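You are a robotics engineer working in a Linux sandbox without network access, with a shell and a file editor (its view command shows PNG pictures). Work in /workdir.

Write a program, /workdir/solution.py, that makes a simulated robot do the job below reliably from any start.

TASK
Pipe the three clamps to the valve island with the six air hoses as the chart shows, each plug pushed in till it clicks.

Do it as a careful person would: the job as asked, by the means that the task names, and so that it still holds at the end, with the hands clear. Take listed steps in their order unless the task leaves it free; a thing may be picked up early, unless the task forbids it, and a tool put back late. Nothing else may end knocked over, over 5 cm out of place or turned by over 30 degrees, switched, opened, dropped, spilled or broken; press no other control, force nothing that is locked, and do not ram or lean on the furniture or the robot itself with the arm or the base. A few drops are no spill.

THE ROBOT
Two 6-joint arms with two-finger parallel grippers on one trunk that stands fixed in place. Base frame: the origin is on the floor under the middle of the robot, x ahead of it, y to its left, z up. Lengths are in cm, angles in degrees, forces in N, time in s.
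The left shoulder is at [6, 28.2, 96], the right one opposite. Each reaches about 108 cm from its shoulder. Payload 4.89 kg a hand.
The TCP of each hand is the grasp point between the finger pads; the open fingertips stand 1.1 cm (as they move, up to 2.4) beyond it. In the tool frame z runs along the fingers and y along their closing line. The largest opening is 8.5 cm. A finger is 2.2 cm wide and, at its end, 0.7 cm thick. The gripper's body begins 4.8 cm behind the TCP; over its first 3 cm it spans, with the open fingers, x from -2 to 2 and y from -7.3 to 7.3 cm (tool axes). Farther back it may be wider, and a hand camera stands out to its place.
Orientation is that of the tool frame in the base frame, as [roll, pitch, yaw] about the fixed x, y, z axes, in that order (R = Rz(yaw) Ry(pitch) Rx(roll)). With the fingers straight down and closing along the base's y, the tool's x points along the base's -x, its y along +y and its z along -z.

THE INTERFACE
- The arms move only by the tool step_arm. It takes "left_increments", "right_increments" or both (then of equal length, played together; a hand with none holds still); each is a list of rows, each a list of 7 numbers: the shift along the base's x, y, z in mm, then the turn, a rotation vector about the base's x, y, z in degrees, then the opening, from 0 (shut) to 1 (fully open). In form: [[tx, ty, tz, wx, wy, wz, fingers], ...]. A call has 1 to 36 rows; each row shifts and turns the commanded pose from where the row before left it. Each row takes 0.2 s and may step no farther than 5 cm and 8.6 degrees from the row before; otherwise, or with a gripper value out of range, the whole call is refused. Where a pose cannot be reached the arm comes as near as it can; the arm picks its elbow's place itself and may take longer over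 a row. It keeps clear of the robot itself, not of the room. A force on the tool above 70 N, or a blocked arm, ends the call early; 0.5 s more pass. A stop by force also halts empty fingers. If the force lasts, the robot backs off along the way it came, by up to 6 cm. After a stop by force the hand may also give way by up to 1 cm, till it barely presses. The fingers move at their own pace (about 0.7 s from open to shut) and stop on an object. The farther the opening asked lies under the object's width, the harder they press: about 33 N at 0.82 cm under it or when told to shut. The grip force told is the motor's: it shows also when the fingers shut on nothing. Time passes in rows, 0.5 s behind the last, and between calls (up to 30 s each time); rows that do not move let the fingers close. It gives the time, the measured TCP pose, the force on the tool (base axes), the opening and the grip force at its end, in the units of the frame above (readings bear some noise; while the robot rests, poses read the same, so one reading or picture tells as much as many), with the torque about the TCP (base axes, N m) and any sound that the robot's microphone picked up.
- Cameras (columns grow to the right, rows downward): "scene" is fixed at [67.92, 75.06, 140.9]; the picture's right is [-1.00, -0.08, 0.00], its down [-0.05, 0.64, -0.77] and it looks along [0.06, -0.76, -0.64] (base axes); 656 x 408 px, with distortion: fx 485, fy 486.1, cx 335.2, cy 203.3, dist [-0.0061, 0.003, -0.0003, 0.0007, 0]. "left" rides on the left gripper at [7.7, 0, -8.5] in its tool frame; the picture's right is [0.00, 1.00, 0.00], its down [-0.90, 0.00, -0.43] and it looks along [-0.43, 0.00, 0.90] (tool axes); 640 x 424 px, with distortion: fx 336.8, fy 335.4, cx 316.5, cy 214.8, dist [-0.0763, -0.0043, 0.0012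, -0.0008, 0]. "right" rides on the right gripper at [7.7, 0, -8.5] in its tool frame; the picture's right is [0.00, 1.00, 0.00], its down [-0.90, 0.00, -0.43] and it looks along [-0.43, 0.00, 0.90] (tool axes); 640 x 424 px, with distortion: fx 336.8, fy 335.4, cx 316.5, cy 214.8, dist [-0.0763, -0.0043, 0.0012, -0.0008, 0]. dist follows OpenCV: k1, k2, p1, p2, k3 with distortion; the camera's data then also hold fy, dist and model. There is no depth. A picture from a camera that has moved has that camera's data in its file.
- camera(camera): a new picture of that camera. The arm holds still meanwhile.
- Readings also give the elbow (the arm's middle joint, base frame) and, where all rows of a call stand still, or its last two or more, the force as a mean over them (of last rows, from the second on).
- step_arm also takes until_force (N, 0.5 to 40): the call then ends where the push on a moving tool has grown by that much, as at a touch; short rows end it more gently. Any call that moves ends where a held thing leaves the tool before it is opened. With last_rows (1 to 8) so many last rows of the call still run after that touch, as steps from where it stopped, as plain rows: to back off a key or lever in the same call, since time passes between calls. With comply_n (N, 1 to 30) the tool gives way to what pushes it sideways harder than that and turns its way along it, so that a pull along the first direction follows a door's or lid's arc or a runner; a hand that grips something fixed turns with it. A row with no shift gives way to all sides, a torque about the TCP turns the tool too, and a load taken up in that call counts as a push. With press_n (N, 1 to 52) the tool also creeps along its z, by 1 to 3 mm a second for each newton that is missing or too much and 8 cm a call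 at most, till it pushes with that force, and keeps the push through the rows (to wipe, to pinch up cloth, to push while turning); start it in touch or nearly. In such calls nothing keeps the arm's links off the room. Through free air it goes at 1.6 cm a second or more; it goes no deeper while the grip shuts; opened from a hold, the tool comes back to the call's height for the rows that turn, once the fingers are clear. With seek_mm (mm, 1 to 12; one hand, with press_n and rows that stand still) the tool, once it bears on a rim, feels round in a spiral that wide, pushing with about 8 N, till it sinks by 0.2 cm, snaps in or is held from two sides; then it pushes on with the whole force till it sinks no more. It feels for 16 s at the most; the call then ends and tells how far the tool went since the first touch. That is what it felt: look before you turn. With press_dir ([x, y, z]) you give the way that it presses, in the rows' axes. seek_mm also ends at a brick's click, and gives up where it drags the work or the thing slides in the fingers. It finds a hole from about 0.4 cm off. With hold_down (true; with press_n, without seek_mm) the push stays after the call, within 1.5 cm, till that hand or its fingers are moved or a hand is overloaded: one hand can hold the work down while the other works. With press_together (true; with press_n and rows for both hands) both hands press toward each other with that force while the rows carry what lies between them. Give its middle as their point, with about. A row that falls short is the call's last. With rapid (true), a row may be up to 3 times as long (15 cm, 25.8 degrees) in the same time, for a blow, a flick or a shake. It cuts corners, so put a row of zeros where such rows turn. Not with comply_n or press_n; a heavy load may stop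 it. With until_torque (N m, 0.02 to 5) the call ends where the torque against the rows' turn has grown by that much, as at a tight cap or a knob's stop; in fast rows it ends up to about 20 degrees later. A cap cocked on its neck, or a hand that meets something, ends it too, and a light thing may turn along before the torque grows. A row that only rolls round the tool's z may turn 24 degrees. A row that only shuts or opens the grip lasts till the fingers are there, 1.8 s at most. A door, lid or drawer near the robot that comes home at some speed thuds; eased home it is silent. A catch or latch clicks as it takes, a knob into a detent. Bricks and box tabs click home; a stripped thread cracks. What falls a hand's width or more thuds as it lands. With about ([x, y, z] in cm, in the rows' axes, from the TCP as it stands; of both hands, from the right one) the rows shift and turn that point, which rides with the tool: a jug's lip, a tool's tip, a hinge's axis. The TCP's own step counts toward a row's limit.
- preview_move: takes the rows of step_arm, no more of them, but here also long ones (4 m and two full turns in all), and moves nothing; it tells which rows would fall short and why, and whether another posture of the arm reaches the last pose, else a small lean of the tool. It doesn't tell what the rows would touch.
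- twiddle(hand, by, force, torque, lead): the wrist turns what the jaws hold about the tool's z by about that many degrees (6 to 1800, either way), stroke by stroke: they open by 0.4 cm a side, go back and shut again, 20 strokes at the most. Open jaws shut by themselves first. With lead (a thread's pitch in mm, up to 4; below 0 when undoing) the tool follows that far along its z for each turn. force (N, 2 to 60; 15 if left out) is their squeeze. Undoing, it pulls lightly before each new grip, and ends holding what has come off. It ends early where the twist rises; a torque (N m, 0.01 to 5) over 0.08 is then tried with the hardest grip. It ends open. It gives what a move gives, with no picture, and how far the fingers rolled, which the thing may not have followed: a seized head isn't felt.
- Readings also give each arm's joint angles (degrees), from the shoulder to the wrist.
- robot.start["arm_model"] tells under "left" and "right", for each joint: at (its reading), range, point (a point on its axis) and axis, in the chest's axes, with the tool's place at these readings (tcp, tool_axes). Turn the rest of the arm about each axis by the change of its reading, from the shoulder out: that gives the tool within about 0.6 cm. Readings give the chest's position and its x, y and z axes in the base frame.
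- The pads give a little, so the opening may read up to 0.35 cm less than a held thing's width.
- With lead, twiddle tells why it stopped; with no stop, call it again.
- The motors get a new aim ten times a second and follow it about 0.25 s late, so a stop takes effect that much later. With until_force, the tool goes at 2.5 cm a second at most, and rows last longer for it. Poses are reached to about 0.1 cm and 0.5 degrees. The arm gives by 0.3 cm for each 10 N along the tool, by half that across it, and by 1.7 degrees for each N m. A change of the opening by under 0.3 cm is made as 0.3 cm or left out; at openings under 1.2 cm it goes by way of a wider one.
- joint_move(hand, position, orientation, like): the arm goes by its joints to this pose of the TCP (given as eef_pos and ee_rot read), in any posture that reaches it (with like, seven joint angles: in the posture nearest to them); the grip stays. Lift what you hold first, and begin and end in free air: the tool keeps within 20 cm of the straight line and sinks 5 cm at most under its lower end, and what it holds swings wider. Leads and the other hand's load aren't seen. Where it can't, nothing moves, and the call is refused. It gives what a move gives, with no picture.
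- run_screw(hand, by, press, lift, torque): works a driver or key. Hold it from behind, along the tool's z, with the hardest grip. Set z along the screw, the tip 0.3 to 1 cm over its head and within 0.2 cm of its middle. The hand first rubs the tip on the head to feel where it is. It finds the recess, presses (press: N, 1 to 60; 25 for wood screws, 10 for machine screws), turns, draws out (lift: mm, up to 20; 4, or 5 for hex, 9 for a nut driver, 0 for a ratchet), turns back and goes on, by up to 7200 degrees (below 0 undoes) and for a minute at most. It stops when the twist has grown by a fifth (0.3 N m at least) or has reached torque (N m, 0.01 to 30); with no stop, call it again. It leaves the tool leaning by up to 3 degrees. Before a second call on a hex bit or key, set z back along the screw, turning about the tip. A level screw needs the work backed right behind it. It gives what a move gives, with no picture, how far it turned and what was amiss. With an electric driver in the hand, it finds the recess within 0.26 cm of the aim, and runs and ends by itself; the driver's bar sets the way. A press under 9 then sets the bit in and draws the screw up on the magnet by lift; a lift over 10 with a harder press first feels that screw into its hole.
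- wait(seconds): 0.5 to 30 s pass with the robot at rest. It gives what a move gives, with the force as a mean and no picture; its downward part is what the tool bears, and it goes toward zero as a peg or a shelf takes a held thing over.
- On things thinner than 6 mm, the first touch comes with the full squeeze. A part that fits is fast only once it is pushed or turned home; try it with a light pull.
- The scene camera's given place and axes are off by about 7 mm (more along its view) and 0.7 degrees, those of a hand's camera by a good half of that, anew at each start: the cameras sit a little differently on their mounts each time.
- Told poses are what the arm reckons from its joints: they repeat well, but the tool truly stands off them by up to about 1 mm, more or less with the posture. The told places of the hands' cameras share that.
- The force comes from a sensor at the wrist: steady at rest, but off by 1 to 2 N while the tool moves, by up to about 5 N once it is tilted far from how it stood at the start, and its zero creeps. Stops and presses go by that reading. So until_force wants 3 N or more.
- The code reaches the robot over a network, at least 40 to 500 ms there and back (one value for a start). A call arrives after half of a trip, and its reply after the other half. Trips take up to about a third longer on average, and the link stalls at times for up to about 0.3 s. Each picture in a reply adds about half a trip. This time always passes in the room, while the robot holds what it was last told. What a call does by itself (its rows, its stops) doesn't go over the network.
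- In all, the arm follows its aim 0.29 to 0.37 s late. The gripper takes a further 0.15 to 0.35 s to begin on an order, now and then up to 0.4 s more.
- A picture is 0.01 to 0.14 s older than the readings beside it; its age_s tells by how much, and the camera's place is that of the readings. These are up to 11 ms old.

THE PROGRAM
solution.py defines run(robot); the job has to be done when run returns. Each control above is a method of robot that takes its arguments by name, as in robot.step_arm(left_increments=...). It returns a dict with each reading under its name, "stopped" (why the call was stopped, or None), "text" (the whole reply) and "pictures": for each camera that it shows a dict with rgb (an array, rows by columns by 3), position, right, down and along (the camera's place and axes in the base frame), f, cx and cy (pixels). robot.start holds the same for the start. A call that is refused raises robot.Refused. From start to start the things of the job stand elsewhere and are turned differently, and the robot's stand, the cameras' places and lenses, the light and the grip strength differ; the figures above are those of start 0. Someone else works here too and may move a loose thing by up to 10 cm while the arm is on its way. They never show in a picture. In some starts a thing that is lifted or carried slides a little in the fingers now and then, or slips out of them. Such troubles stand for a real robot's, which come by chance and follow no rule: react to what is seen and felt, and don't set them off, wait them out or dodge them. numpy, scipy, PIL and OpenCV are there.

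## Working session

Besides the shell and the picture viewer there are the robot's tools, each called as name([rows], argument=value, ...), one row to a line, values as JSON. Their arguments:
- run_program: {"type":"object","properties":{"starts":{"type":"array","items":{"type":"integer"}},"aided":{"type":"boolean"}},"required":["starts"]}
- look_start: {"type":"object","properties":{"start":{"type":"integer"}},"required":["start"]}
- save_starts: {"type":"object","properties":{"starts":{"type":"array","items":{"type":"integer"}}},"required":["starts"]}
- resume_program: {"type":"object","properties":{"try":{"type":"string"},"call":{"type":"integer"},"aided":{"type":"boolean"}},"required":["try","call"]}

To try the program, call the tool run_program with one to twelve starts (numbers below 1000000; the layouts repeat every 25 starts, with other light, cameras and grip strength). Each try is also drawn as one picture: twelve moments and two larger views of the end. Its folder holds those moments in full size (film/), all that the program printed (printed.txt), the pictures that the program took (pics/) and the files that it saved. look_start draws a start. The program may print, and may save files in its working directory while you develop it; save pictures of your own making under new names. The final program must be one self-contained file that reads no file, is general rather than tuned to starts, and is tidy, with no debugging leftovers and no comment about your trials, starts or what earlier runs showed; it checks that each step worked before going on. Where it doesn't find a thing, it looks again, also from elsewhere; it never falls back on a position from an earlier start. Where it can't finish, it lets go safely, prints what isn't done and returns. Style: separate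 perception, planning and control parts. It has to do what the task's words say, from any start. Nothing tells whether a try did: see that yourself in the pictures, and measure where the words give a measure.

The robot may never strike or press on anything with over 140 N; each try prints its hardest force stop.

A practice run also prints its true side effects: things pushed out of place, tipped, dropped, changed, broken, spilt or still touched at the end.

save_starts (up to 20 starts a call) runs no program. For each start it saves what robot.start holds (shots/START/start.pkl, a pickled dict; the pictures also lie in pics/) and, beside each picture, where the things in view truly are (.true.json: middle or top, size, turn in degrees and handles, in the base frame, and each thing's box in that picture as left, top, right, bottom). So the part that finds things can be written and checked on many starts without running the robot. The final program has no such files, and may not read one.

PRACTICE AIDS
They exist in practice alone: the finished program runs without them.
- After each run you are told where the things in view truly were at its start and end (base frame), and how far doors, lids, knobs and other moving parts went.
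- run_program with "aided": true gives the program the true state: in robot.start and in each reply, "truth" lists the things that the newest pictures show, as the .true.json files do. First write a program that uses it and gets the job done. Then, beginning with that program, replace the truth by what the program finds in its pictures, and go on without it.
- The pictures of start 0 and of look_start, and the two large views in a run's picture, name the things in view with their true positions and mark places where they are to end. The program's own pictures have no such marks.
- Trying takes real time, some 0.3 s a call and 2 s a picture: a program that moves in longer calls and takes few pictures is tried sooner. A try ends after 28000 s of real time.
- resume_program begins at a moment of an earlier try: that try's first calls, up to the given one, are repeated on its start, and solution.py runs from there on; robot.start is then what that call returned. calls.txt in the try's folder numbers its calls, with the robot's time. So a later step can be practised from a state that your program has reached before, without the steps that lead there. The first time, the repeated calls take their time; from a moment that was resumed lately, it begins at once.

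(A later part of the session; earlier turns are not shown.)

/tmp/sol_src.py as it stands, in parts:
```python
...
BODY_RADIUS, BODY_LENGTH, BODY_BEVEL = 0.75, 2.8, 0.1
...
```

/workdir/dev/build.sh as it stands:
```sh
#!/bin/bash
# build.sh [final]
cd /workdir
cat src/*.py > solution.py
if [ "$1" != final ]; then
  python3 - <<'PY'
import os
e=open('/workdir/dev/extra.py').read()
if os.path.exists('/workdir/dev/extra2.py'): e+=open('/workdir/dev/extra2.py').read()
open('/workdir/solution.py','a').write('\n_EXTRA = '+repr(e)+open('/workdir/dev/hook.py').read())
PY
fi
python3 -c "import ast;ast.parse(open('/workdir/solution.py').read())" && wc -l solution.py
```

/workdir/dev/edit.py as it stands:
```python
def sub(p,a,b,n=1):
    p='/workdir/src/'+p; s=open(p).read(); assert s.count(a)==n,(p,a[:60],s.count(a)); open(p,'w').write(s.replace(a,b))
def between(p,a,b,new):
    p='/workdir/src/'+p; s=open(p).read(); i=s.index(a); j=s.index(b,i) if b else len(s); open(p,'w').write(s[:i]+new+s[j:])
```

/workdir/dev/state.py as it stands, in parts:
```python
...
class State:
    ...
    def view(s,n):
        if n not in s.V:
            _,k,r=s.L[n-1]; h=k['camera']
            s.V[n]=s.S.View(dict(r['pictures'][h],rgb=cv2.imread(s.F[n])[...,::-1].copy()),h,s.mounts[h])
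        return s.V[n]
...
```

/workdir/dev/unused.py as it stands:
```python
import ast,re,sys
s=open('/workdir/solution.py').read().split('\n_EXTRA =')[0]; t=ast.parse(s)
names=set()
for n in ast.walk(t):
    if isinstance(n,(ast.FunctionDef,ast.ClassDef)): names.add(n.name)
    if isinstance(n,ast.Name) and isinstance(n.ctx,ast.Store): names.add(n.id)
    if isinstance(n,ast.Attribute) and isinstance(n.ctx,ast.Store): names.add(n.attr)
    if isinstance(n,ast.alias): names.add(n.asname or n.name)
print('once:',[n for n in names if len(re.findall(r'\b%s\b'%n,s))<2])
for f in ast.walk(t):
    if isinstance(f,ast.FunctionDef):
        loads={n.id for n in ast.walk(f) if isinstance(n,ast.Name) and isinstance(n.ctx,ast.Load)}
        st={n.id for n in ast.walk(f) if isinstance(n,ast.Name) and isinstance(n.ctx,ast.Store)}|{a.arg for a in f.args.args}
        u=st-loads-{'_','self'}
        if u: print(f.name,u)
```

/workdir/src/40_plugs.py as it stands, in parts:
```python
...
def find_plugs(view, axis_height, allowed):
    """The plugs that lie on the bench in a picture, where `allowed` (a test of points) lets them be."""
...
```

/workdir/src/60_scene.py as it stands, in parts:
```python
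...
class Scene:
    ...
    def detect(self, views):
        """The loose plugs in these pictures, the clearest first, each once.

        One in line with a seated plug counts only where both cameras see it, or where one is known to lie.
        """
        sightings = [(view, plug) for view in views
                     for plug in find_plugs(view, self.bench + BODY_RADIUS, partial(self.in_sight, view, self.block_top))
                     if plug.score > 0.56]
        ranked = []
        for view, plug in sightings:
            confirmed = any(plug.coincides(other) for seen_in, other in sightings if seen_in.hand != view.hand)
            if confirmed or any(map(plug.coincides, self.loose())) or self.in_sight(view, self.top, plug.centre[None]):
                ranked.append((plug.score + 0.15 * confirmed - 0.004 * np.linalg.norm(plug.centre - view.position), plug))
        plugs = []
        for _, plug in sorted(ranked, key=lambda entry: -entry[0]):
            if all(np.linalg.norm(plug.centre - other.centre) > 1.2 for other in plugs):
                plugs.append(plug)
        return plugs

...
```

```bash
cd /workdir; cat src/70_planning.py
```

```text
# ======================================================================================
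# Planning
# ======================================================================================

class Kinematics:
    """One arm's joints, to tell which poses it reaches."""

    def __init__(self, model, readings):
        chest, frame = np.array(readings["chest position"]), np.array(readings["chest axes"]).T
        real = np.linalg.norm(model["axis"], axis=1) > 0.5
        self.points = np.array(model["point"])[real] @ frame.T + chest
        self.axes = unit(np.array(model["axis"])[real]) @ frame.T
        self.home, self.limits = np.array(model["at"])[real], np.array(model["range"])[real]
        self.tool = Pose(frame @ model["tcp"] + chest, frame @ np.array(model["tool_axes"]).T)

    def forward(self, angles):
        """The tool's pose at these joint angles, and how it moves for a degree of each."""
        rotation, shift, points, axes = np.eye(3), np.zeros(3), [], []
        for point, axis, step in zip(self.points, self.axes, turn(self.axes * (angles - self.home)[:, None])):
            points.append(rotation @ point + shift)
            axes.append(rotation @ axis)
            rotation = rotation @ step
            shift = points[-1] - rotation @ point
        pose = Pose(rotation @ self.tool.position + shift, rotation @ self.tool.axes)
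        return pose, np.hstack([np.radians(np.cross(axes, pose.position - points)), axes]).T

    def slack(self, target):
        """How many degrees the joints keep from their limits at a pose; 0 if it is out of reach."""
        angles = self.home
        for _ in range(40):
            pose, slope = self.forward(angles)
            error = np.append(target.position - pose.position, turn_between(pose.axes, target.axes))
            if abs(error).max() < 0.05:
                return np.minimum(angles - self.limits[:, 0], self.limits[:, 1] - angles).min()
            step = np.linalg.solve(slope.T @ slope + 1e-4 * np.eye(len(angles)), slope.T @ error)
            angles = np.clip(angles + step / max(1, abs(step).max() / 25), *self.limits.T)
        return 0.0


def camera_pose(target, distance, heading, tilt):
    """The tool's pose that shows a point from nearly above, in the part of the picture that the fingers leave free."""
    axes = tool_axes(heading, tilt)
    sight = axes @ np.array([-np.sin(np.radians(15)), 0.0, np.cos(np.radians(15))])
    return Pose(target - distance * sight - axes @ CAMERA_PLACE, axes)


def parked_pose(scene, hand):
    return Pose(np.array([52.0, 42 * SIDE[hand], scene.row.origin[2] + 30]), tool_axes(0, 0))


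# ---- which plug goes where -----------------------------------------------------------

@dataclass
class Job:
    plug: Plug
    port: Port
    hose: Hose

    @property
    def mate(self):
        """The plug at the other end of the hose."""
        return next(other for other in self.hose.plugs if other is not self.plug)


def is_certain(scene, job):
    """Whether a plug surely belongs in its port. Any plug does while no hose of its colour is half fitted."""
    return job.hose.margin > 4 or not any(plug.port for plug in scene.unfinished(job.plug.colour))


def left_end_first(scene, hose):
    """A hose's plugs, the one first that must go to the left port if the hose is not to make a loop."""
    first, second = hose.plugs
    if (first, second) in scene.traces:
        to_left = wrap(np.diff(heading_of(np.diff(scene.traces[first, second][0], axis=0)))).sum() > 0
    else:
        to_left = (first.centre - second.centre) @ scene.row.across > 0
    return (first, second) if to_left else (second, first)


def hanging_lane(scene, depth, port):
    """How far to the left a fitted hose that hangs from a port runs at a depth."""
    lane, far_lane = (scene.row.local(end.position)[1] for end in (port, scene.partner[port]))
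    return lane + (far_lane - lane) / 2 * ramp(-depth, 4, 19) ** 1.7


def cover(scene, place, port):
    """How much the hose that will hang from a port hinders the grip on a plug at a place (depth, lateral)."""
    weight = np.interp(-place[0], (6, 9, 14, 19, 22), (1.5, 1, 0.5, 0.3, 0))
    return weight * np.exp(-((place[1] - hanging_lane(scene, place[0], port)) / 3) ** 2)


def hooking(scene, place, port, link):
    """How likely a plug inside the bow of a link's hose is to pull that hose taut on its way to a port."""
    left, right = (hanging_lane(scene, place[0], end) for end in link)
    inside = ramp(np.minimum(left - place[1], place[1] - right), -6, 1) * ramp(place[0], -21, -17)
    span = sum(np.hypot((port.position - end.position) @ scene.row.across, 6) for end in link)
    return inside * ramp(span - HOSE_LENGTH, 0, 10)


def opening_moves(scene, hose, link, links):
    """For each end of a hose going in first: the job, its own cost, and what each fitted link adds to that."""
    plugs = left_end_first(scene, hose)
    moves = []
    for first, outward in ((0, 1), (1, -1)):
        place, mate = (scene.row.local(plugs[k].centre) for k in (first, 1 - first))
        lane, far_lane = (scene.row.local(link[k].position)[1] for k in (first, 1 - first))
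        dragged = (mate[0] - 0.4 * (place[0] + BODY_LENGTH / 2), lane + np.clip(mate[1] - lane, -22, 22))
        cost = (((lane - place[1]) ** 2 + (far_lane - dragged[1]) ** 2) / 35 ** 2 + abs(dragged[1] - mate[1]) / 10
                + 4 * ramp(outward * (place[1] - lane), -1, 4) + 1.3 * cover(scene, dragged, link[first]))
        covers = {other: sum(cover(scene, place, port) + 1.3 * cover(scene, dragged, port) for port in other)
                  + 3 * (hooking(scene, place, link[first], other) + hooking(scene, mate, link[1 - first], other))
                  for other in links}
        moves.append((Job(plugs[first], link[first], hose), cost, covers))
    return moves


def plan_jobs(scene):
    """The plugs that can be pushed in next, with their ports, the most promising first.

    Hoses that have one end in come first. The others are ordered and shared out among the links
    so that as few loose plugs as possible come to lie under fitted hoses.
    """
    free = scene.free_ports()
    hoses = [hose for colour in COLOURS for hose in scene.hoses(colour)]
    begun = [Job(plug, scene.partner[mate.port], hose) for hose in hoses
             for plug, mate in (hose.plugs, hose.plugs[::-1]) if plug.port is None and mate.port]
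    links = scene.links()
    open_links = frozenset(link for link in links if all(port in free for port in link))
    fresh = frozenset(hose for hose in hoses if not any(plug.port for plug in hose.plugs))
    moves = {(hose, link): opening_moves(scene, hose, link, links)
             for hose in hoses for link in links if hose in fresh and hose.plugs[0].colour == link[0].colour}

    @cache
    def choices(hoses_left, links_left):
        ranked = []
        for (hose, link), ends in moves.items():
            if hose in hoses_left and link in links_left:
                later = choices(hoses_left - {hose}, links_left - {link})
                ranked += [(cost + sum(covers[other] for other in links if other not in links_left)
                            + (later[0][0] if later else 0), job) for job, cost, covers in ends]
        return sorted(ranked, key=lambda entry: entry[0])

    return begun + [job for _, job in choices(fresh, open_links)]


# ---- grasps --------------------------------------------------------------------------

TILTS = {15.0: 0.0, 0.0: 0.1, 25.0: 0.2}  # with the cost of each
LEAST_SLACK = 14.0
CARRY_HEIGHT = 6.3  # of the tool above the ports
SLIDING_GAP, DEEP_GAP, SHALLOW_GAP = 0.15, 0.2, 0.5  # under the fingertips
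BODY_WIDTHS, HOSE_WIDTHS = (1.17, 1.65), (0.15, 0.63)  # as the gripper reads them


@dataclass
class Grasp:
    """Where the fingers close, from which opening, and the least and most that they may close to.

    Where there is no room to come down, they come down at the first pose of `slide`, nearly shut,
    and there spread and slide along. What they hold is then dragged along the bench by `shift`.
    """
    hand: str
    pose: Pose
    opening: float
    widths: tuple
    cost: float = 0.0
    slide: tuple = ()
    entry_opening: float = 0.0
    shift: np.ndarray = None

    @property
    def touchdown(self):
        return (self.slide[0], self.entry_opening) if self.slide else (self.pose, self.opening)


def grip_pose(scene, point, heading, tilt, gap):
    """The pose that puts the middle of the pads at `point`, with the fingertips `gap` above the bench."""
    axes = tool_axes(heading, tilt)
    height = scene.bench + gap + FINGER_REACH * -axes[2, 2] + FINGER_WIDTH / 2 * abs(axes[2, 0])
    return Pose(point - axes[:, 2] * (height - point[2]) / -axes[2, 2], axes)


def plug_pose(scene, plug, tilt, gap=DEEP_GAP, back=0.35):
    """The pose that grips a plug by its body and leaves its front end free."""
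    rise = plug.centre[2] - BODY_RADIUS - scene.bench
    return grip_pose(scene, plug.along(-back), plug.heading, tilt, max(gap, min(gap, DEEP_GAP) + rise))


def hand_is_clear(scene, pose, opening):
    """Whether fingers, knuckles and camera keep off the blocks and the seated plugs at a pose."""
    half = opening / 2
    boxes = [(0.0, 1.2, half + 0.8, FINGER_REACH), (0.0, 1.2, half + 1.3, 0.3), (0.0, 2.0, half + 2.8, -2.0),
             (0.0, 3.5, 6.8, -4.8), (CAMERA_PLACE[0], 2.5, 3.0, CAMERA_PLACE[2] + 1.5)]
    points = [(middle + a * x, b * y, z) for middle, x, y, z in boxes for a in (-1, 0, 1) for b in (-1, -0.5, 0.5, 1)]
    points = pose.position + np.array(points) @ pose.axes.T
    return (points[:, 2] > scene.top(points)).all()


def hindrance(scene, clutter, pose, opening, between=1.0):
    """The areas under the fingers that other things take: at any height, and well above the bench.

    What lies between the fingers counts with the weight `between`.
    """
    outer = opening / 2 + FINGER_THICKNESS
    along = np.linspace(-1, 1, 13) * (FINGER_WIDTH / 2 + 0.1)
    across = np.linspace(-1, 1, 41) * (outer + 0.1)
    heights = np.array([0.5, *np.arange(1.4, 4.3, 0.35)])
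    section = pose.position + along[:, None, None] * pose.axes[:, 0] + across[:, None] * pose.axes[:, 1]
    drops = (scene.bench + heights[:, None, None] - section[..., 2]) / pose.axes[2, 2]
    points = section + drops[..., None] * pose.axes[:, 2]
    low, high = clutter.on_bench(points[0]), clutter.in_air(points[1:]).max(axis=0)
    weights = np.select([abs(across) < opening / 2, abs(across) < outer - 0.25], [between, 1.0], 0.3)
    cell = (along[1] - along[0]) * (across[1] - across[0]) * weights
    return (np.maximum(low, high) * cell).sum(), (high * cell).sum()


def taken_along(clutter, plug, start, end, half_width):
    """Stations along a plug's axis, and the area that other things take at each within a strip round the axis."""
    stations, across = np.arange(start, end, 0.1), np.arange(-half_width, half_width + 0.05, 0.1)
    points = plug.along(stations)[:, None] + across[:, None] * direction(plug.heading + 90)
    return stations, 0.01 * clutter.on_bench(points).sum(axis=1)


def failed_before(failures, pose):
    return 2.0 * sum(np.exp(-(np.linalg.norm((pose.position - failure)[:2]) / 1.8) ** 2) for failure in failures)


def clutter_round(scene, views, plug, lead):
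    others = [other for other in scene.loose() if (other.centre != plug.centre).any()]
    return Clutter(views, plug.colour, lead, plug, others)


def direct_grips(scene, clutter, plug, hand, tilts):
    """Grips that come straight down on a plug's body. A shallow one stays above hoses that lie on the bench."""
    spreads = ((2.7, 0), (2.2, 0), (2.7, 0.3), (2.7, -0.3))
    for tilt, (opening, offset), back in itertools.product(tilts, spreads, (0.35, 0.8)):
        for gap in (DEEP_GAP, SHALLOW_GAP) if tilt == 0 else (DEEP_GAP,):
            pose = plug_pose(scene, plug, tilt, gap, back).moved(offset * direction(plug.heading + 90))
            anywhere, high = hindrance(scene, clutter, pose, opening)
            cost = 3 * anywhere if gap == DEEP_GAP else 0.6 + 0.3 * anywhere + 2 * high
            yield Grasp(hand, pose, opening, BODY_WIDTHS,
                        cost + TILTS[tilt] + 0.1 * (2.7 - opening + abs(offset) + back - 0.35))


def sliding_grips(scene, clutter, plug, lead, hand, tilt):
    """Grips that come down on a plug's line, before or behind it, and push other hoses aside on their way to it."""
    side = direction(plug.heading + 90)
    entries = [(plug.along(2.75), plug.heading, 1.0), (plug.along(-2.8), plug.heading, 1.65)]
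    entries += [(plug.along(ahead) + offset * side, plug.heading, 0.0)
                for ahead in (4.3, 5.3, 6.5) for offset in (0, -0.5, 0.5)]
    entries += [(lead[k], heading_of(lead[k - 3] - lead[k + 3]), 1.0) for k in range(6, len(lead) - 3, 3)]
    for point, heading, opening in entries:
        entry = grip_pose(scene, point, heading, 0.0, SLIDING_GAP)
        station = (point - plug.centre) @ plug.axis
        back = 0.65 if station > 0 else 0.2  # the plug gives way a little to the sliding fingers
        upright, pose = (plug_pose(scene, plug, angle, SLIDING_GAP, back) for angle in (0.0, tilt))
        uphill = sorted(np.sign(station) * np.array([BODY_LENGTH / 2, abs(station) - FINGER_WIDTH / 2]))
        cost = (0.25 + 0.04 * abs(station) + 0.3 * abs((point - plug.centre) @ side)
                + 4 * hindrance(scene, clutter, entry, opening)[0]
                + 1.2 * taken_along(clutter, plug, *uphill, 0.9)[1].sum()
                + 0.1 * taken_along(clutter, plug, *sorted((0, station)), 1.9)[1].sum())
        yield Grasp(hand, pose, 2.5, BODY_WIDTHS, cost, (entry, upright), opening)


def plan_draw_back(scene, clutter, plug, grasp):
    """The shift that brings a gripped plug's nose out from under other hoses and the ports' collars, or None."""
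    entry = (grasp.touchdown[0].position - plug.centre) @ plug.axis
    if grasp.slide and entry > 0:
        return None
    end = BODY_LENGTH / 2 + NIPPLE_LENGTH + 0.5
    stations, areas = taken_along(clutter, plug, min(entry, 0) + FINGER_WIDTH / 2, end, 1.0)
    distance = min(end + 0.5 - stations[np.cumsum(areas) > 0.05][0], 6.0) if areas.sum() > 0.1 else 0.0
    if scene.block_top(plug.tip + 0.6 * scene.row.axis) > scene.bench:
        distance = max(distance, 1.5)
    shifts = np.arange(distance, 0, -1)[:, None] * -direction(plug.heading)
    return next((shift for shift in shifts if hand_is_clear(scene, grasp.pose.moved(shift), 2 * BODY_RADIUS)), None)


def plan_grip(scene, arms, views, plug, hand, tilts, failures):
    """The least hindered way to take a plug by its body, or None."""
    if not tilts or plug.score == 0:
        return None
    lead = find_lead(views[0], plug)[0]
    clutter = clutter_round(scene, views, plug, lead)
    grasps = [*direct_grips(scene, clutter, plug, hand, tilts),
              *sliding_grips(scene, clutter, plug, lead, hand, min(tilts))]
    for grasp in grasps:
        grasp.cost += failed_before(failures, grasp.touchdown[0])
    for grasp in sorted(grasps, key=lambda grasp: grasp.cost):
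        if (all(hand_is_clear(scene, pose, grasp.opening) for pose in (grasp.pose, *grasp.slide))
                and reach_of(arms, hand, (grasp.pose, *grasp.slide)) >= LEAST_SLACK / 2):
            grasp.shift = plan_draw_back(scene, clutter, plug, grasp)
            return grasp
    return None


def plan_any_grip(scene, arms, views, plug, failures):
    """The least hindered way to take a plug with either hand, only to lay it down elsewhere; or None."""
    grasps = [plan_grip(scene, arms, views, plug, hand, [0.0], failures) for hand in HANDS]
    return min(filter(None, grasps), key=lambda grasp: grasp.cost, default=None)


def in_tool(plug, tool):
    return Plug(plug.colour, (plug.centre - tool.position) @ tool.axes, plug.axis @ tool.axes)


def as_gripped(plug, tool):
    """A plug's pose in the tool's frame once the pads have centred it."""
    held = in_tool(plug, tool)
    return Plug(plug.colour, held.centre * (1, 0, 1), unit(held.axis * (1, 0, 1)))


def in_base(held, tool):
    return Plug(held.colour, tool.position + tool.axes @ held.centre, tool.axes @ held.axis)


def tilt_of(held):
    """How far the fingers are swung towards the nose of the plug that they hold."""
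    return np.degrees(np.arcsin(held.axis[2]))


def nose_room(held):
    """How far the body of a held plug stands out in front of the fingers."""
    return BODY_LENGTH / 2 + (held.centre - (-FINGER_WIDTH / 2, 0, FINGER_REACH)) @ held.axis


def placing_pose(held, target):
    """The tool's pose that brings a held plug to the pose of `target`."""
    axes = tool_axes(target.heading, tilt_of(held))
    axes = Rotation.align_vectors([target.axis], [axes @ held.axis])[0].as_matrix() @ axes
    return Pose(target.centre - axes @ held.centre, axes)


def plan_regrip(scene, tool, plug, opening):
    """A better place for the fingers along a plug that has moved on the bench between them; None if this one does."""
    surplus = nose_room(in_tool(plug, tool)) - 0.75
    pose = tool.moved(surplus * direction(plug.heading))
    return pose if abs(surplus) > 0.5 and hand_is_clear(scene, pose, opening) else None


def plan_seating(arm, held, port):
    """The tool's pose that seats a held plug; None if the plug has slid or swung too far in the fingers."""
    home = placing_pose(held, seated_plug(port))
    usable = -6 < tilt_of(held) < 42 and 0.15 - LATCH_TRAVEL < nose_room(held) < 1.8
    return home if usable and arm.slack(home) >= LEAST_SLACK / 2 else None


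def reach_of(arms, hand, poses):
    """The least slack of an arm at these poses and above them; 0 where it would have to cross far over."""
    if min(SIDE[hand] * pose.position[1] for pose in poses) < -22:
        return 0.0
    return min(arms[hand].slack(pose.moved(rise * UP)) for pose in poses for rise in (0, 8))


def choose_hand(scene, arms, plug, port):
    """The hand that best reaches both a plug and its port, and the tilts at which it does: none if it doesn't."""
    options = []
    for hand in HANDS:
        slacks = {}
        for tilt in TILTS:
            pose = plug_pose(scene, plug, tilt)
            slacks[tilt] = reach_of(arms, hand, (pose, placing_pose(in_tool(plug, pose), seated_plug(port))))
        options.append((sum(min(slack, 60) for slack in slacks.values()) + 0.01 * SIDE[hand] * plug.centre[1], hand,
                        [tilt for tilt, slack in slacks.items() if slack >= LEAST_SLACK]))
    return max(options)[1:]


# ---- carrying ------------------------------------------------------------------------

def plan_carry(scene, start, goal):
    """The way for a held plug: up, back from the blocks, over the other hoses, and down to the goal."""
    high = goal.moved((scene.row.origin[2] + CARRY_HEIGHT - goal.position[2]) * UP)
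    lifted = start.moved((high.position - start.position) * UP)
    retreat = min((high.position - lifted.position) @ scene.row.axis, 0) * scene.row.axis
    return [lifted, lifted.moved(retreat), high, goal]


def plan_unhooking(scene, caught, path):
    """Two legs that free a carried plug of a hose hooked behind it: ease off and turn, then go on nose first."""
    lifted, _, high, goal = path
    way = unit((high.position - lifted.position) * (1, 1, 0) + 0.01 * scene.row.axis)
    axes = turn([0, 0, np.clip(wrap(heading_of(way) - scene.row.heading), -70, 70)]) @ goal.axes
    eased = caught.moved(-min(4, (caught.position - lifted.position) @ way) * way)
    return [eased, Pose(eased.position, axes)], [Pose(high.position - 3 * scene.row.axis, axes), high, goal]


# ---- bringing a plug into the open ---------------------------------------------------

def facing_row(scene, heading):
    """Of a heading and its reverse, the one that points more towards the ports."""
    return scene.row.heading + (heading - scene.row.heading + 90) % 180 - 90


def end_grasps(scene, views, plug, failures):
    """Grasps along a plug that are only good for dragging it. A hose above it may come between the fingers."""
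    clutter = clutter_round(scene, views, plug, find_lead(views[0], plug)[0])
    parts = {-2.6: FERRULE_RADIUS, -1.6: BODY_RADIUS, 0.0: BODY_RADIUS, 1.6: BODY_RADIUS, 2.6: NIPPLE_RADIUS}
    spreads = ((0.9, 0), (1.5, 0), (1.5, 0.3), (1.5, -0.3), (2.2, 0.65), (2.2, -0.65))
    for station, radius in parts.items():
        point, grasps = plug.along(station), []
        for tilt, (room, offset) in itertools.product((0.0, 20.0, 35.0), spreads):
            middle, opening = point + offset * direction(plug.heading + 90), 2 * radius + room
            pose = grip_pose(scene, middle, facing_row(scene, plug.heading), tilt, DEEP_GAP)
            if hand_is_clear(scene, pose, opening):
                blocked = hindrance(scene, clutter, pose, opening, between=0.15)[0]
                cost = 0.5 + 0.2 * room + 0.01 * tilt + 3 * blocked + failed_before(failures, pose)
                grasps.append(Grasp("", pose, opening, (HOSE_WIDTHS[0], BODY_WIDTHS[1]), cost))
        if grasps:
            yield min(grasps, key=lambda grasp: grasp.cost), point, 0.0


def hose_grasps(scene, views, plug, course, failures):
    """Grasps along a plug's hose, each with its point on the hose and the length of hose before it."""
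    for index in range(3, min(len(course) - 3, 56), 2):
        tangent = unit(course[index + 3] - course[index - 3])
        point, sureness = centre_on_hose(views, plug.colour, course[index], tangent, scene.bench + HOSE_RADIUS)
        gap = max(point[2] - scene.bench - 1.3, 0.1)
        in_air = gap > 0.6
        pose = grip_pose(scene, point, facing_row(scene, heading_of(tangent)), 0.0, gap)
        opening = 1.8 if in_air else 1.3
        shown = [view for view in views if view.shows(point + 1.5 * direction(np.arange(0, 360, 45))).all()]
        if (len(shown) > 1 and sureness > 0.6 and scene.row.local(point)[0] > -BENCH_DEPTH
                and hand_is_clear(scene, pose, opening)):
            shown.sort(key=lambda view: np.linalg.norm(view.position - point))
            stretch = point + np.linspace(-3, 3, 25)[:, None] * tangent
            anywhere, high = hindrance(scene, Clutter(shown, plug.colour, stretch, None, scene.loose()), pose, opening)
            cost = (4 * (high if in_air else anywhere) + 2 * (1 - sureness) + abs(tangent[2]) + 0.02 * index
                    + failed_before(failures, pose))
            yield Grasp("", pose, opening, HOSE_WIDTHS, cost), point, index * TRACE_STEP


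def dragged_plugs(plug, point, length, shifts):
    """Where a plug comes to lie, and which way it points, when its hose is dragged at `point` by each shift."""
    chords = (plug.centre - point - shifts) * (1, 1, 0)
    leash = (np.linalg.norm((plug.centre - point)[:2]) + length + BODY_LENGTH / 2 + FERRULE_LENGTH) / 2
    trailed = -unit(chords) * np.maximum(np.linalg.norm(chords, axis=1, keepdims=True) - leash, 0)
    stiffness = np.exp(-length / 7)
    moves = stiffness * shifts + (1 - stiffness) * trailed
    swing = (1 - stiffness) * ramp(np.linalg.norm(trailed, axis=1, keepdims=True), 0, 8)
    return plug.centre + moves, unit((1 - swing) * plug.axis + swing * unit(chords))


def haul_options(scene, views, job, failures):
    """The ways to drag a plug elsewhere, each with its cost, its grasp, its shift and where it leaves the plug."""
    plug, mate = job.plug, job.mate
    course = scene.course(views, plug, mate)
    movable = course[:max(len(course) - 12, 12)] if mate.port else course
    crowding = Crowding(scene, views, np.array([plug.tip, *movable]))
    shifts = np.array([distance * direction(scene.row.heading + 180 + angle)
                       for distance in (5, 7, 9, 12, 15) for angle in range(-105, 106, 15)])
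    shares = np.linspace(0.1, 1, 14)[:, None, None]
    fitted = [link for link in scene.links() if not set(link) & set(scene.free_ports())]
    on_plug = end_grasps(scene, views, plug, failures) if plug.score else ()
    for grasp, point, length in (*on_plug, *hose_grasps(scene, views, plug, course, failures)):
        centres, axes = dragged_plugs(plug, point, length, shifts)
        moves = centres - plug.centre
        costs = (grasp.cost + 0.6 * crowding.at_grips(centres, axes, min(0.5 + 0.25 * (length // 2), 1.75))
                 + 5 * crowding.around(point + shares * shifts, 0.75).max(axis=0)
                 + crowding.around(plug.centre + shares[4:] * moves, 0.75).max(axis=0)
                 + 3 * ramp(-np.linalg.norm(moves, axis=1), -6, 0) + 0.015 * np.linalg.norm(shifts, axis=1)
                 + ramp(abs(wrap(heading_of(axes) - scene.row.heading)), 50, 130)
                 + sum(2 * hooking(scene, scene.row.local(centres), job.port, link) for link in fitted))
        if mate.port:
            costs[np.linalg.norm(point + shifts - mate.tail, axis=1) > HOSE_LENGTH - length - 2] = np.inf
        yield from ((cost, grasp, shift, Plug(plug.colour, centre, axis))
                    for cost, shift, centre, axis in zip(costs, shifts, centres, axes) if cost < 12)


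def plan_haul(scene, arms, views, job, failures):
    """The best way to drag a plug, by its hose or one of its ends, to where it can be gripped; or None."""
    best = None
    for cost, grasp, shift, moved in sorted(haul_options(scene, views, job, failures), key=lambda option: option[0]):
        if best and cost >= best.cost:
            break
        poses = [grasp.pose.moved(share * shift) for share in (0, 0.5, 1)]
        if not all(hand_is_clear(scene, pose, grasp.opening) for pose in poses):
            continue
        slack, hand = max((reach_of(arms, hand, poses[::2]), hand) for hand in HANDS)
        if slack >= LEAST_SLACK:
            if not choose_hand(scene, arms, moved, job.port)[1]:
                cost += 1 + 0.03 * abs((moved.centre - job.port.position) @ scene.row.across)
            if best is None or cost < best.cost:
                best = replace(grasp, hand=hand, cost=cost, shift=shift)
    return best


def plan_put_down(scene, arms, grasp, held, port, heading):
    """The pose that lays a held plug on an open part of the bench before its port, with slack in its hose."""
    lane = scene.row.local(port.position)[1]
    depth, lateral = (grid.ravel() for grid in np.meshgrid(np.arange(-22.0, -7.0), lane + np.arange(-14.0, 15.0)))
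    spots = scene.row.point(depth, lateral, scene.bench + BODY_RADIUS)
    stretch = np.linalg.norm(spots - scene.partner[port].position, axis=1)
    costs = (Crowding(scene, scene.views).at_grips(spots, np.tile(direction(heading), (len(spots), 1)), 1.0)
             + 0.03 * (abs(lateral - lane) - depth) + ramp(stretch, 24, 34))
    poses = (placing_pose(held, Plug(held.colour, spots[k], direction(heading))) for k in np.argsort(costs))
    return next((pose for pose in poses if reach_of(arms, grasp.hand, [pose]) >= LEAST_SLACK), grasp.pose)
```

```bash
cd /workdir/dev && python3 - <<'E'
from edit import *
sub('60_scene.py','''        sightings = [(view, plug) for view in views
                     for plug in find_plugs(view, self.bench + BODY_RADIUS, partial(self.in_sight, view, self.block_top))
                     if plug.score > 0.56]
''','''        height = self.bench + BODY_RADIUS
        sightings = [(view, plug) for view in views
                     for plug in find_plugs(view, height, partial(self.in_sight, view, self.block_top))
                     if plug.score > 0.56]
''')
sub('60_scene.py','''                ranked.append((plug.score + 0.15 * confirmed - 0.004 * np.linalg.norm(plug.centre - view.position), plug))
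''','''                distance = np.linalg.norm(plug.centre - view.position)
                ranked.append((plug.score + 0.15 * confirmed - 0.004 * distance, plug))
''')
E
cd /workdir; awk 'length>120{print FILENAME": "FNR}' src/*.py; python3 dev/unused.py; dev/build.sh; ls dev/extra2.py
```

```text
once: ['run']
2119 solution.py
ls: cannot access 'dev/extra2.py': No such file or directory
```

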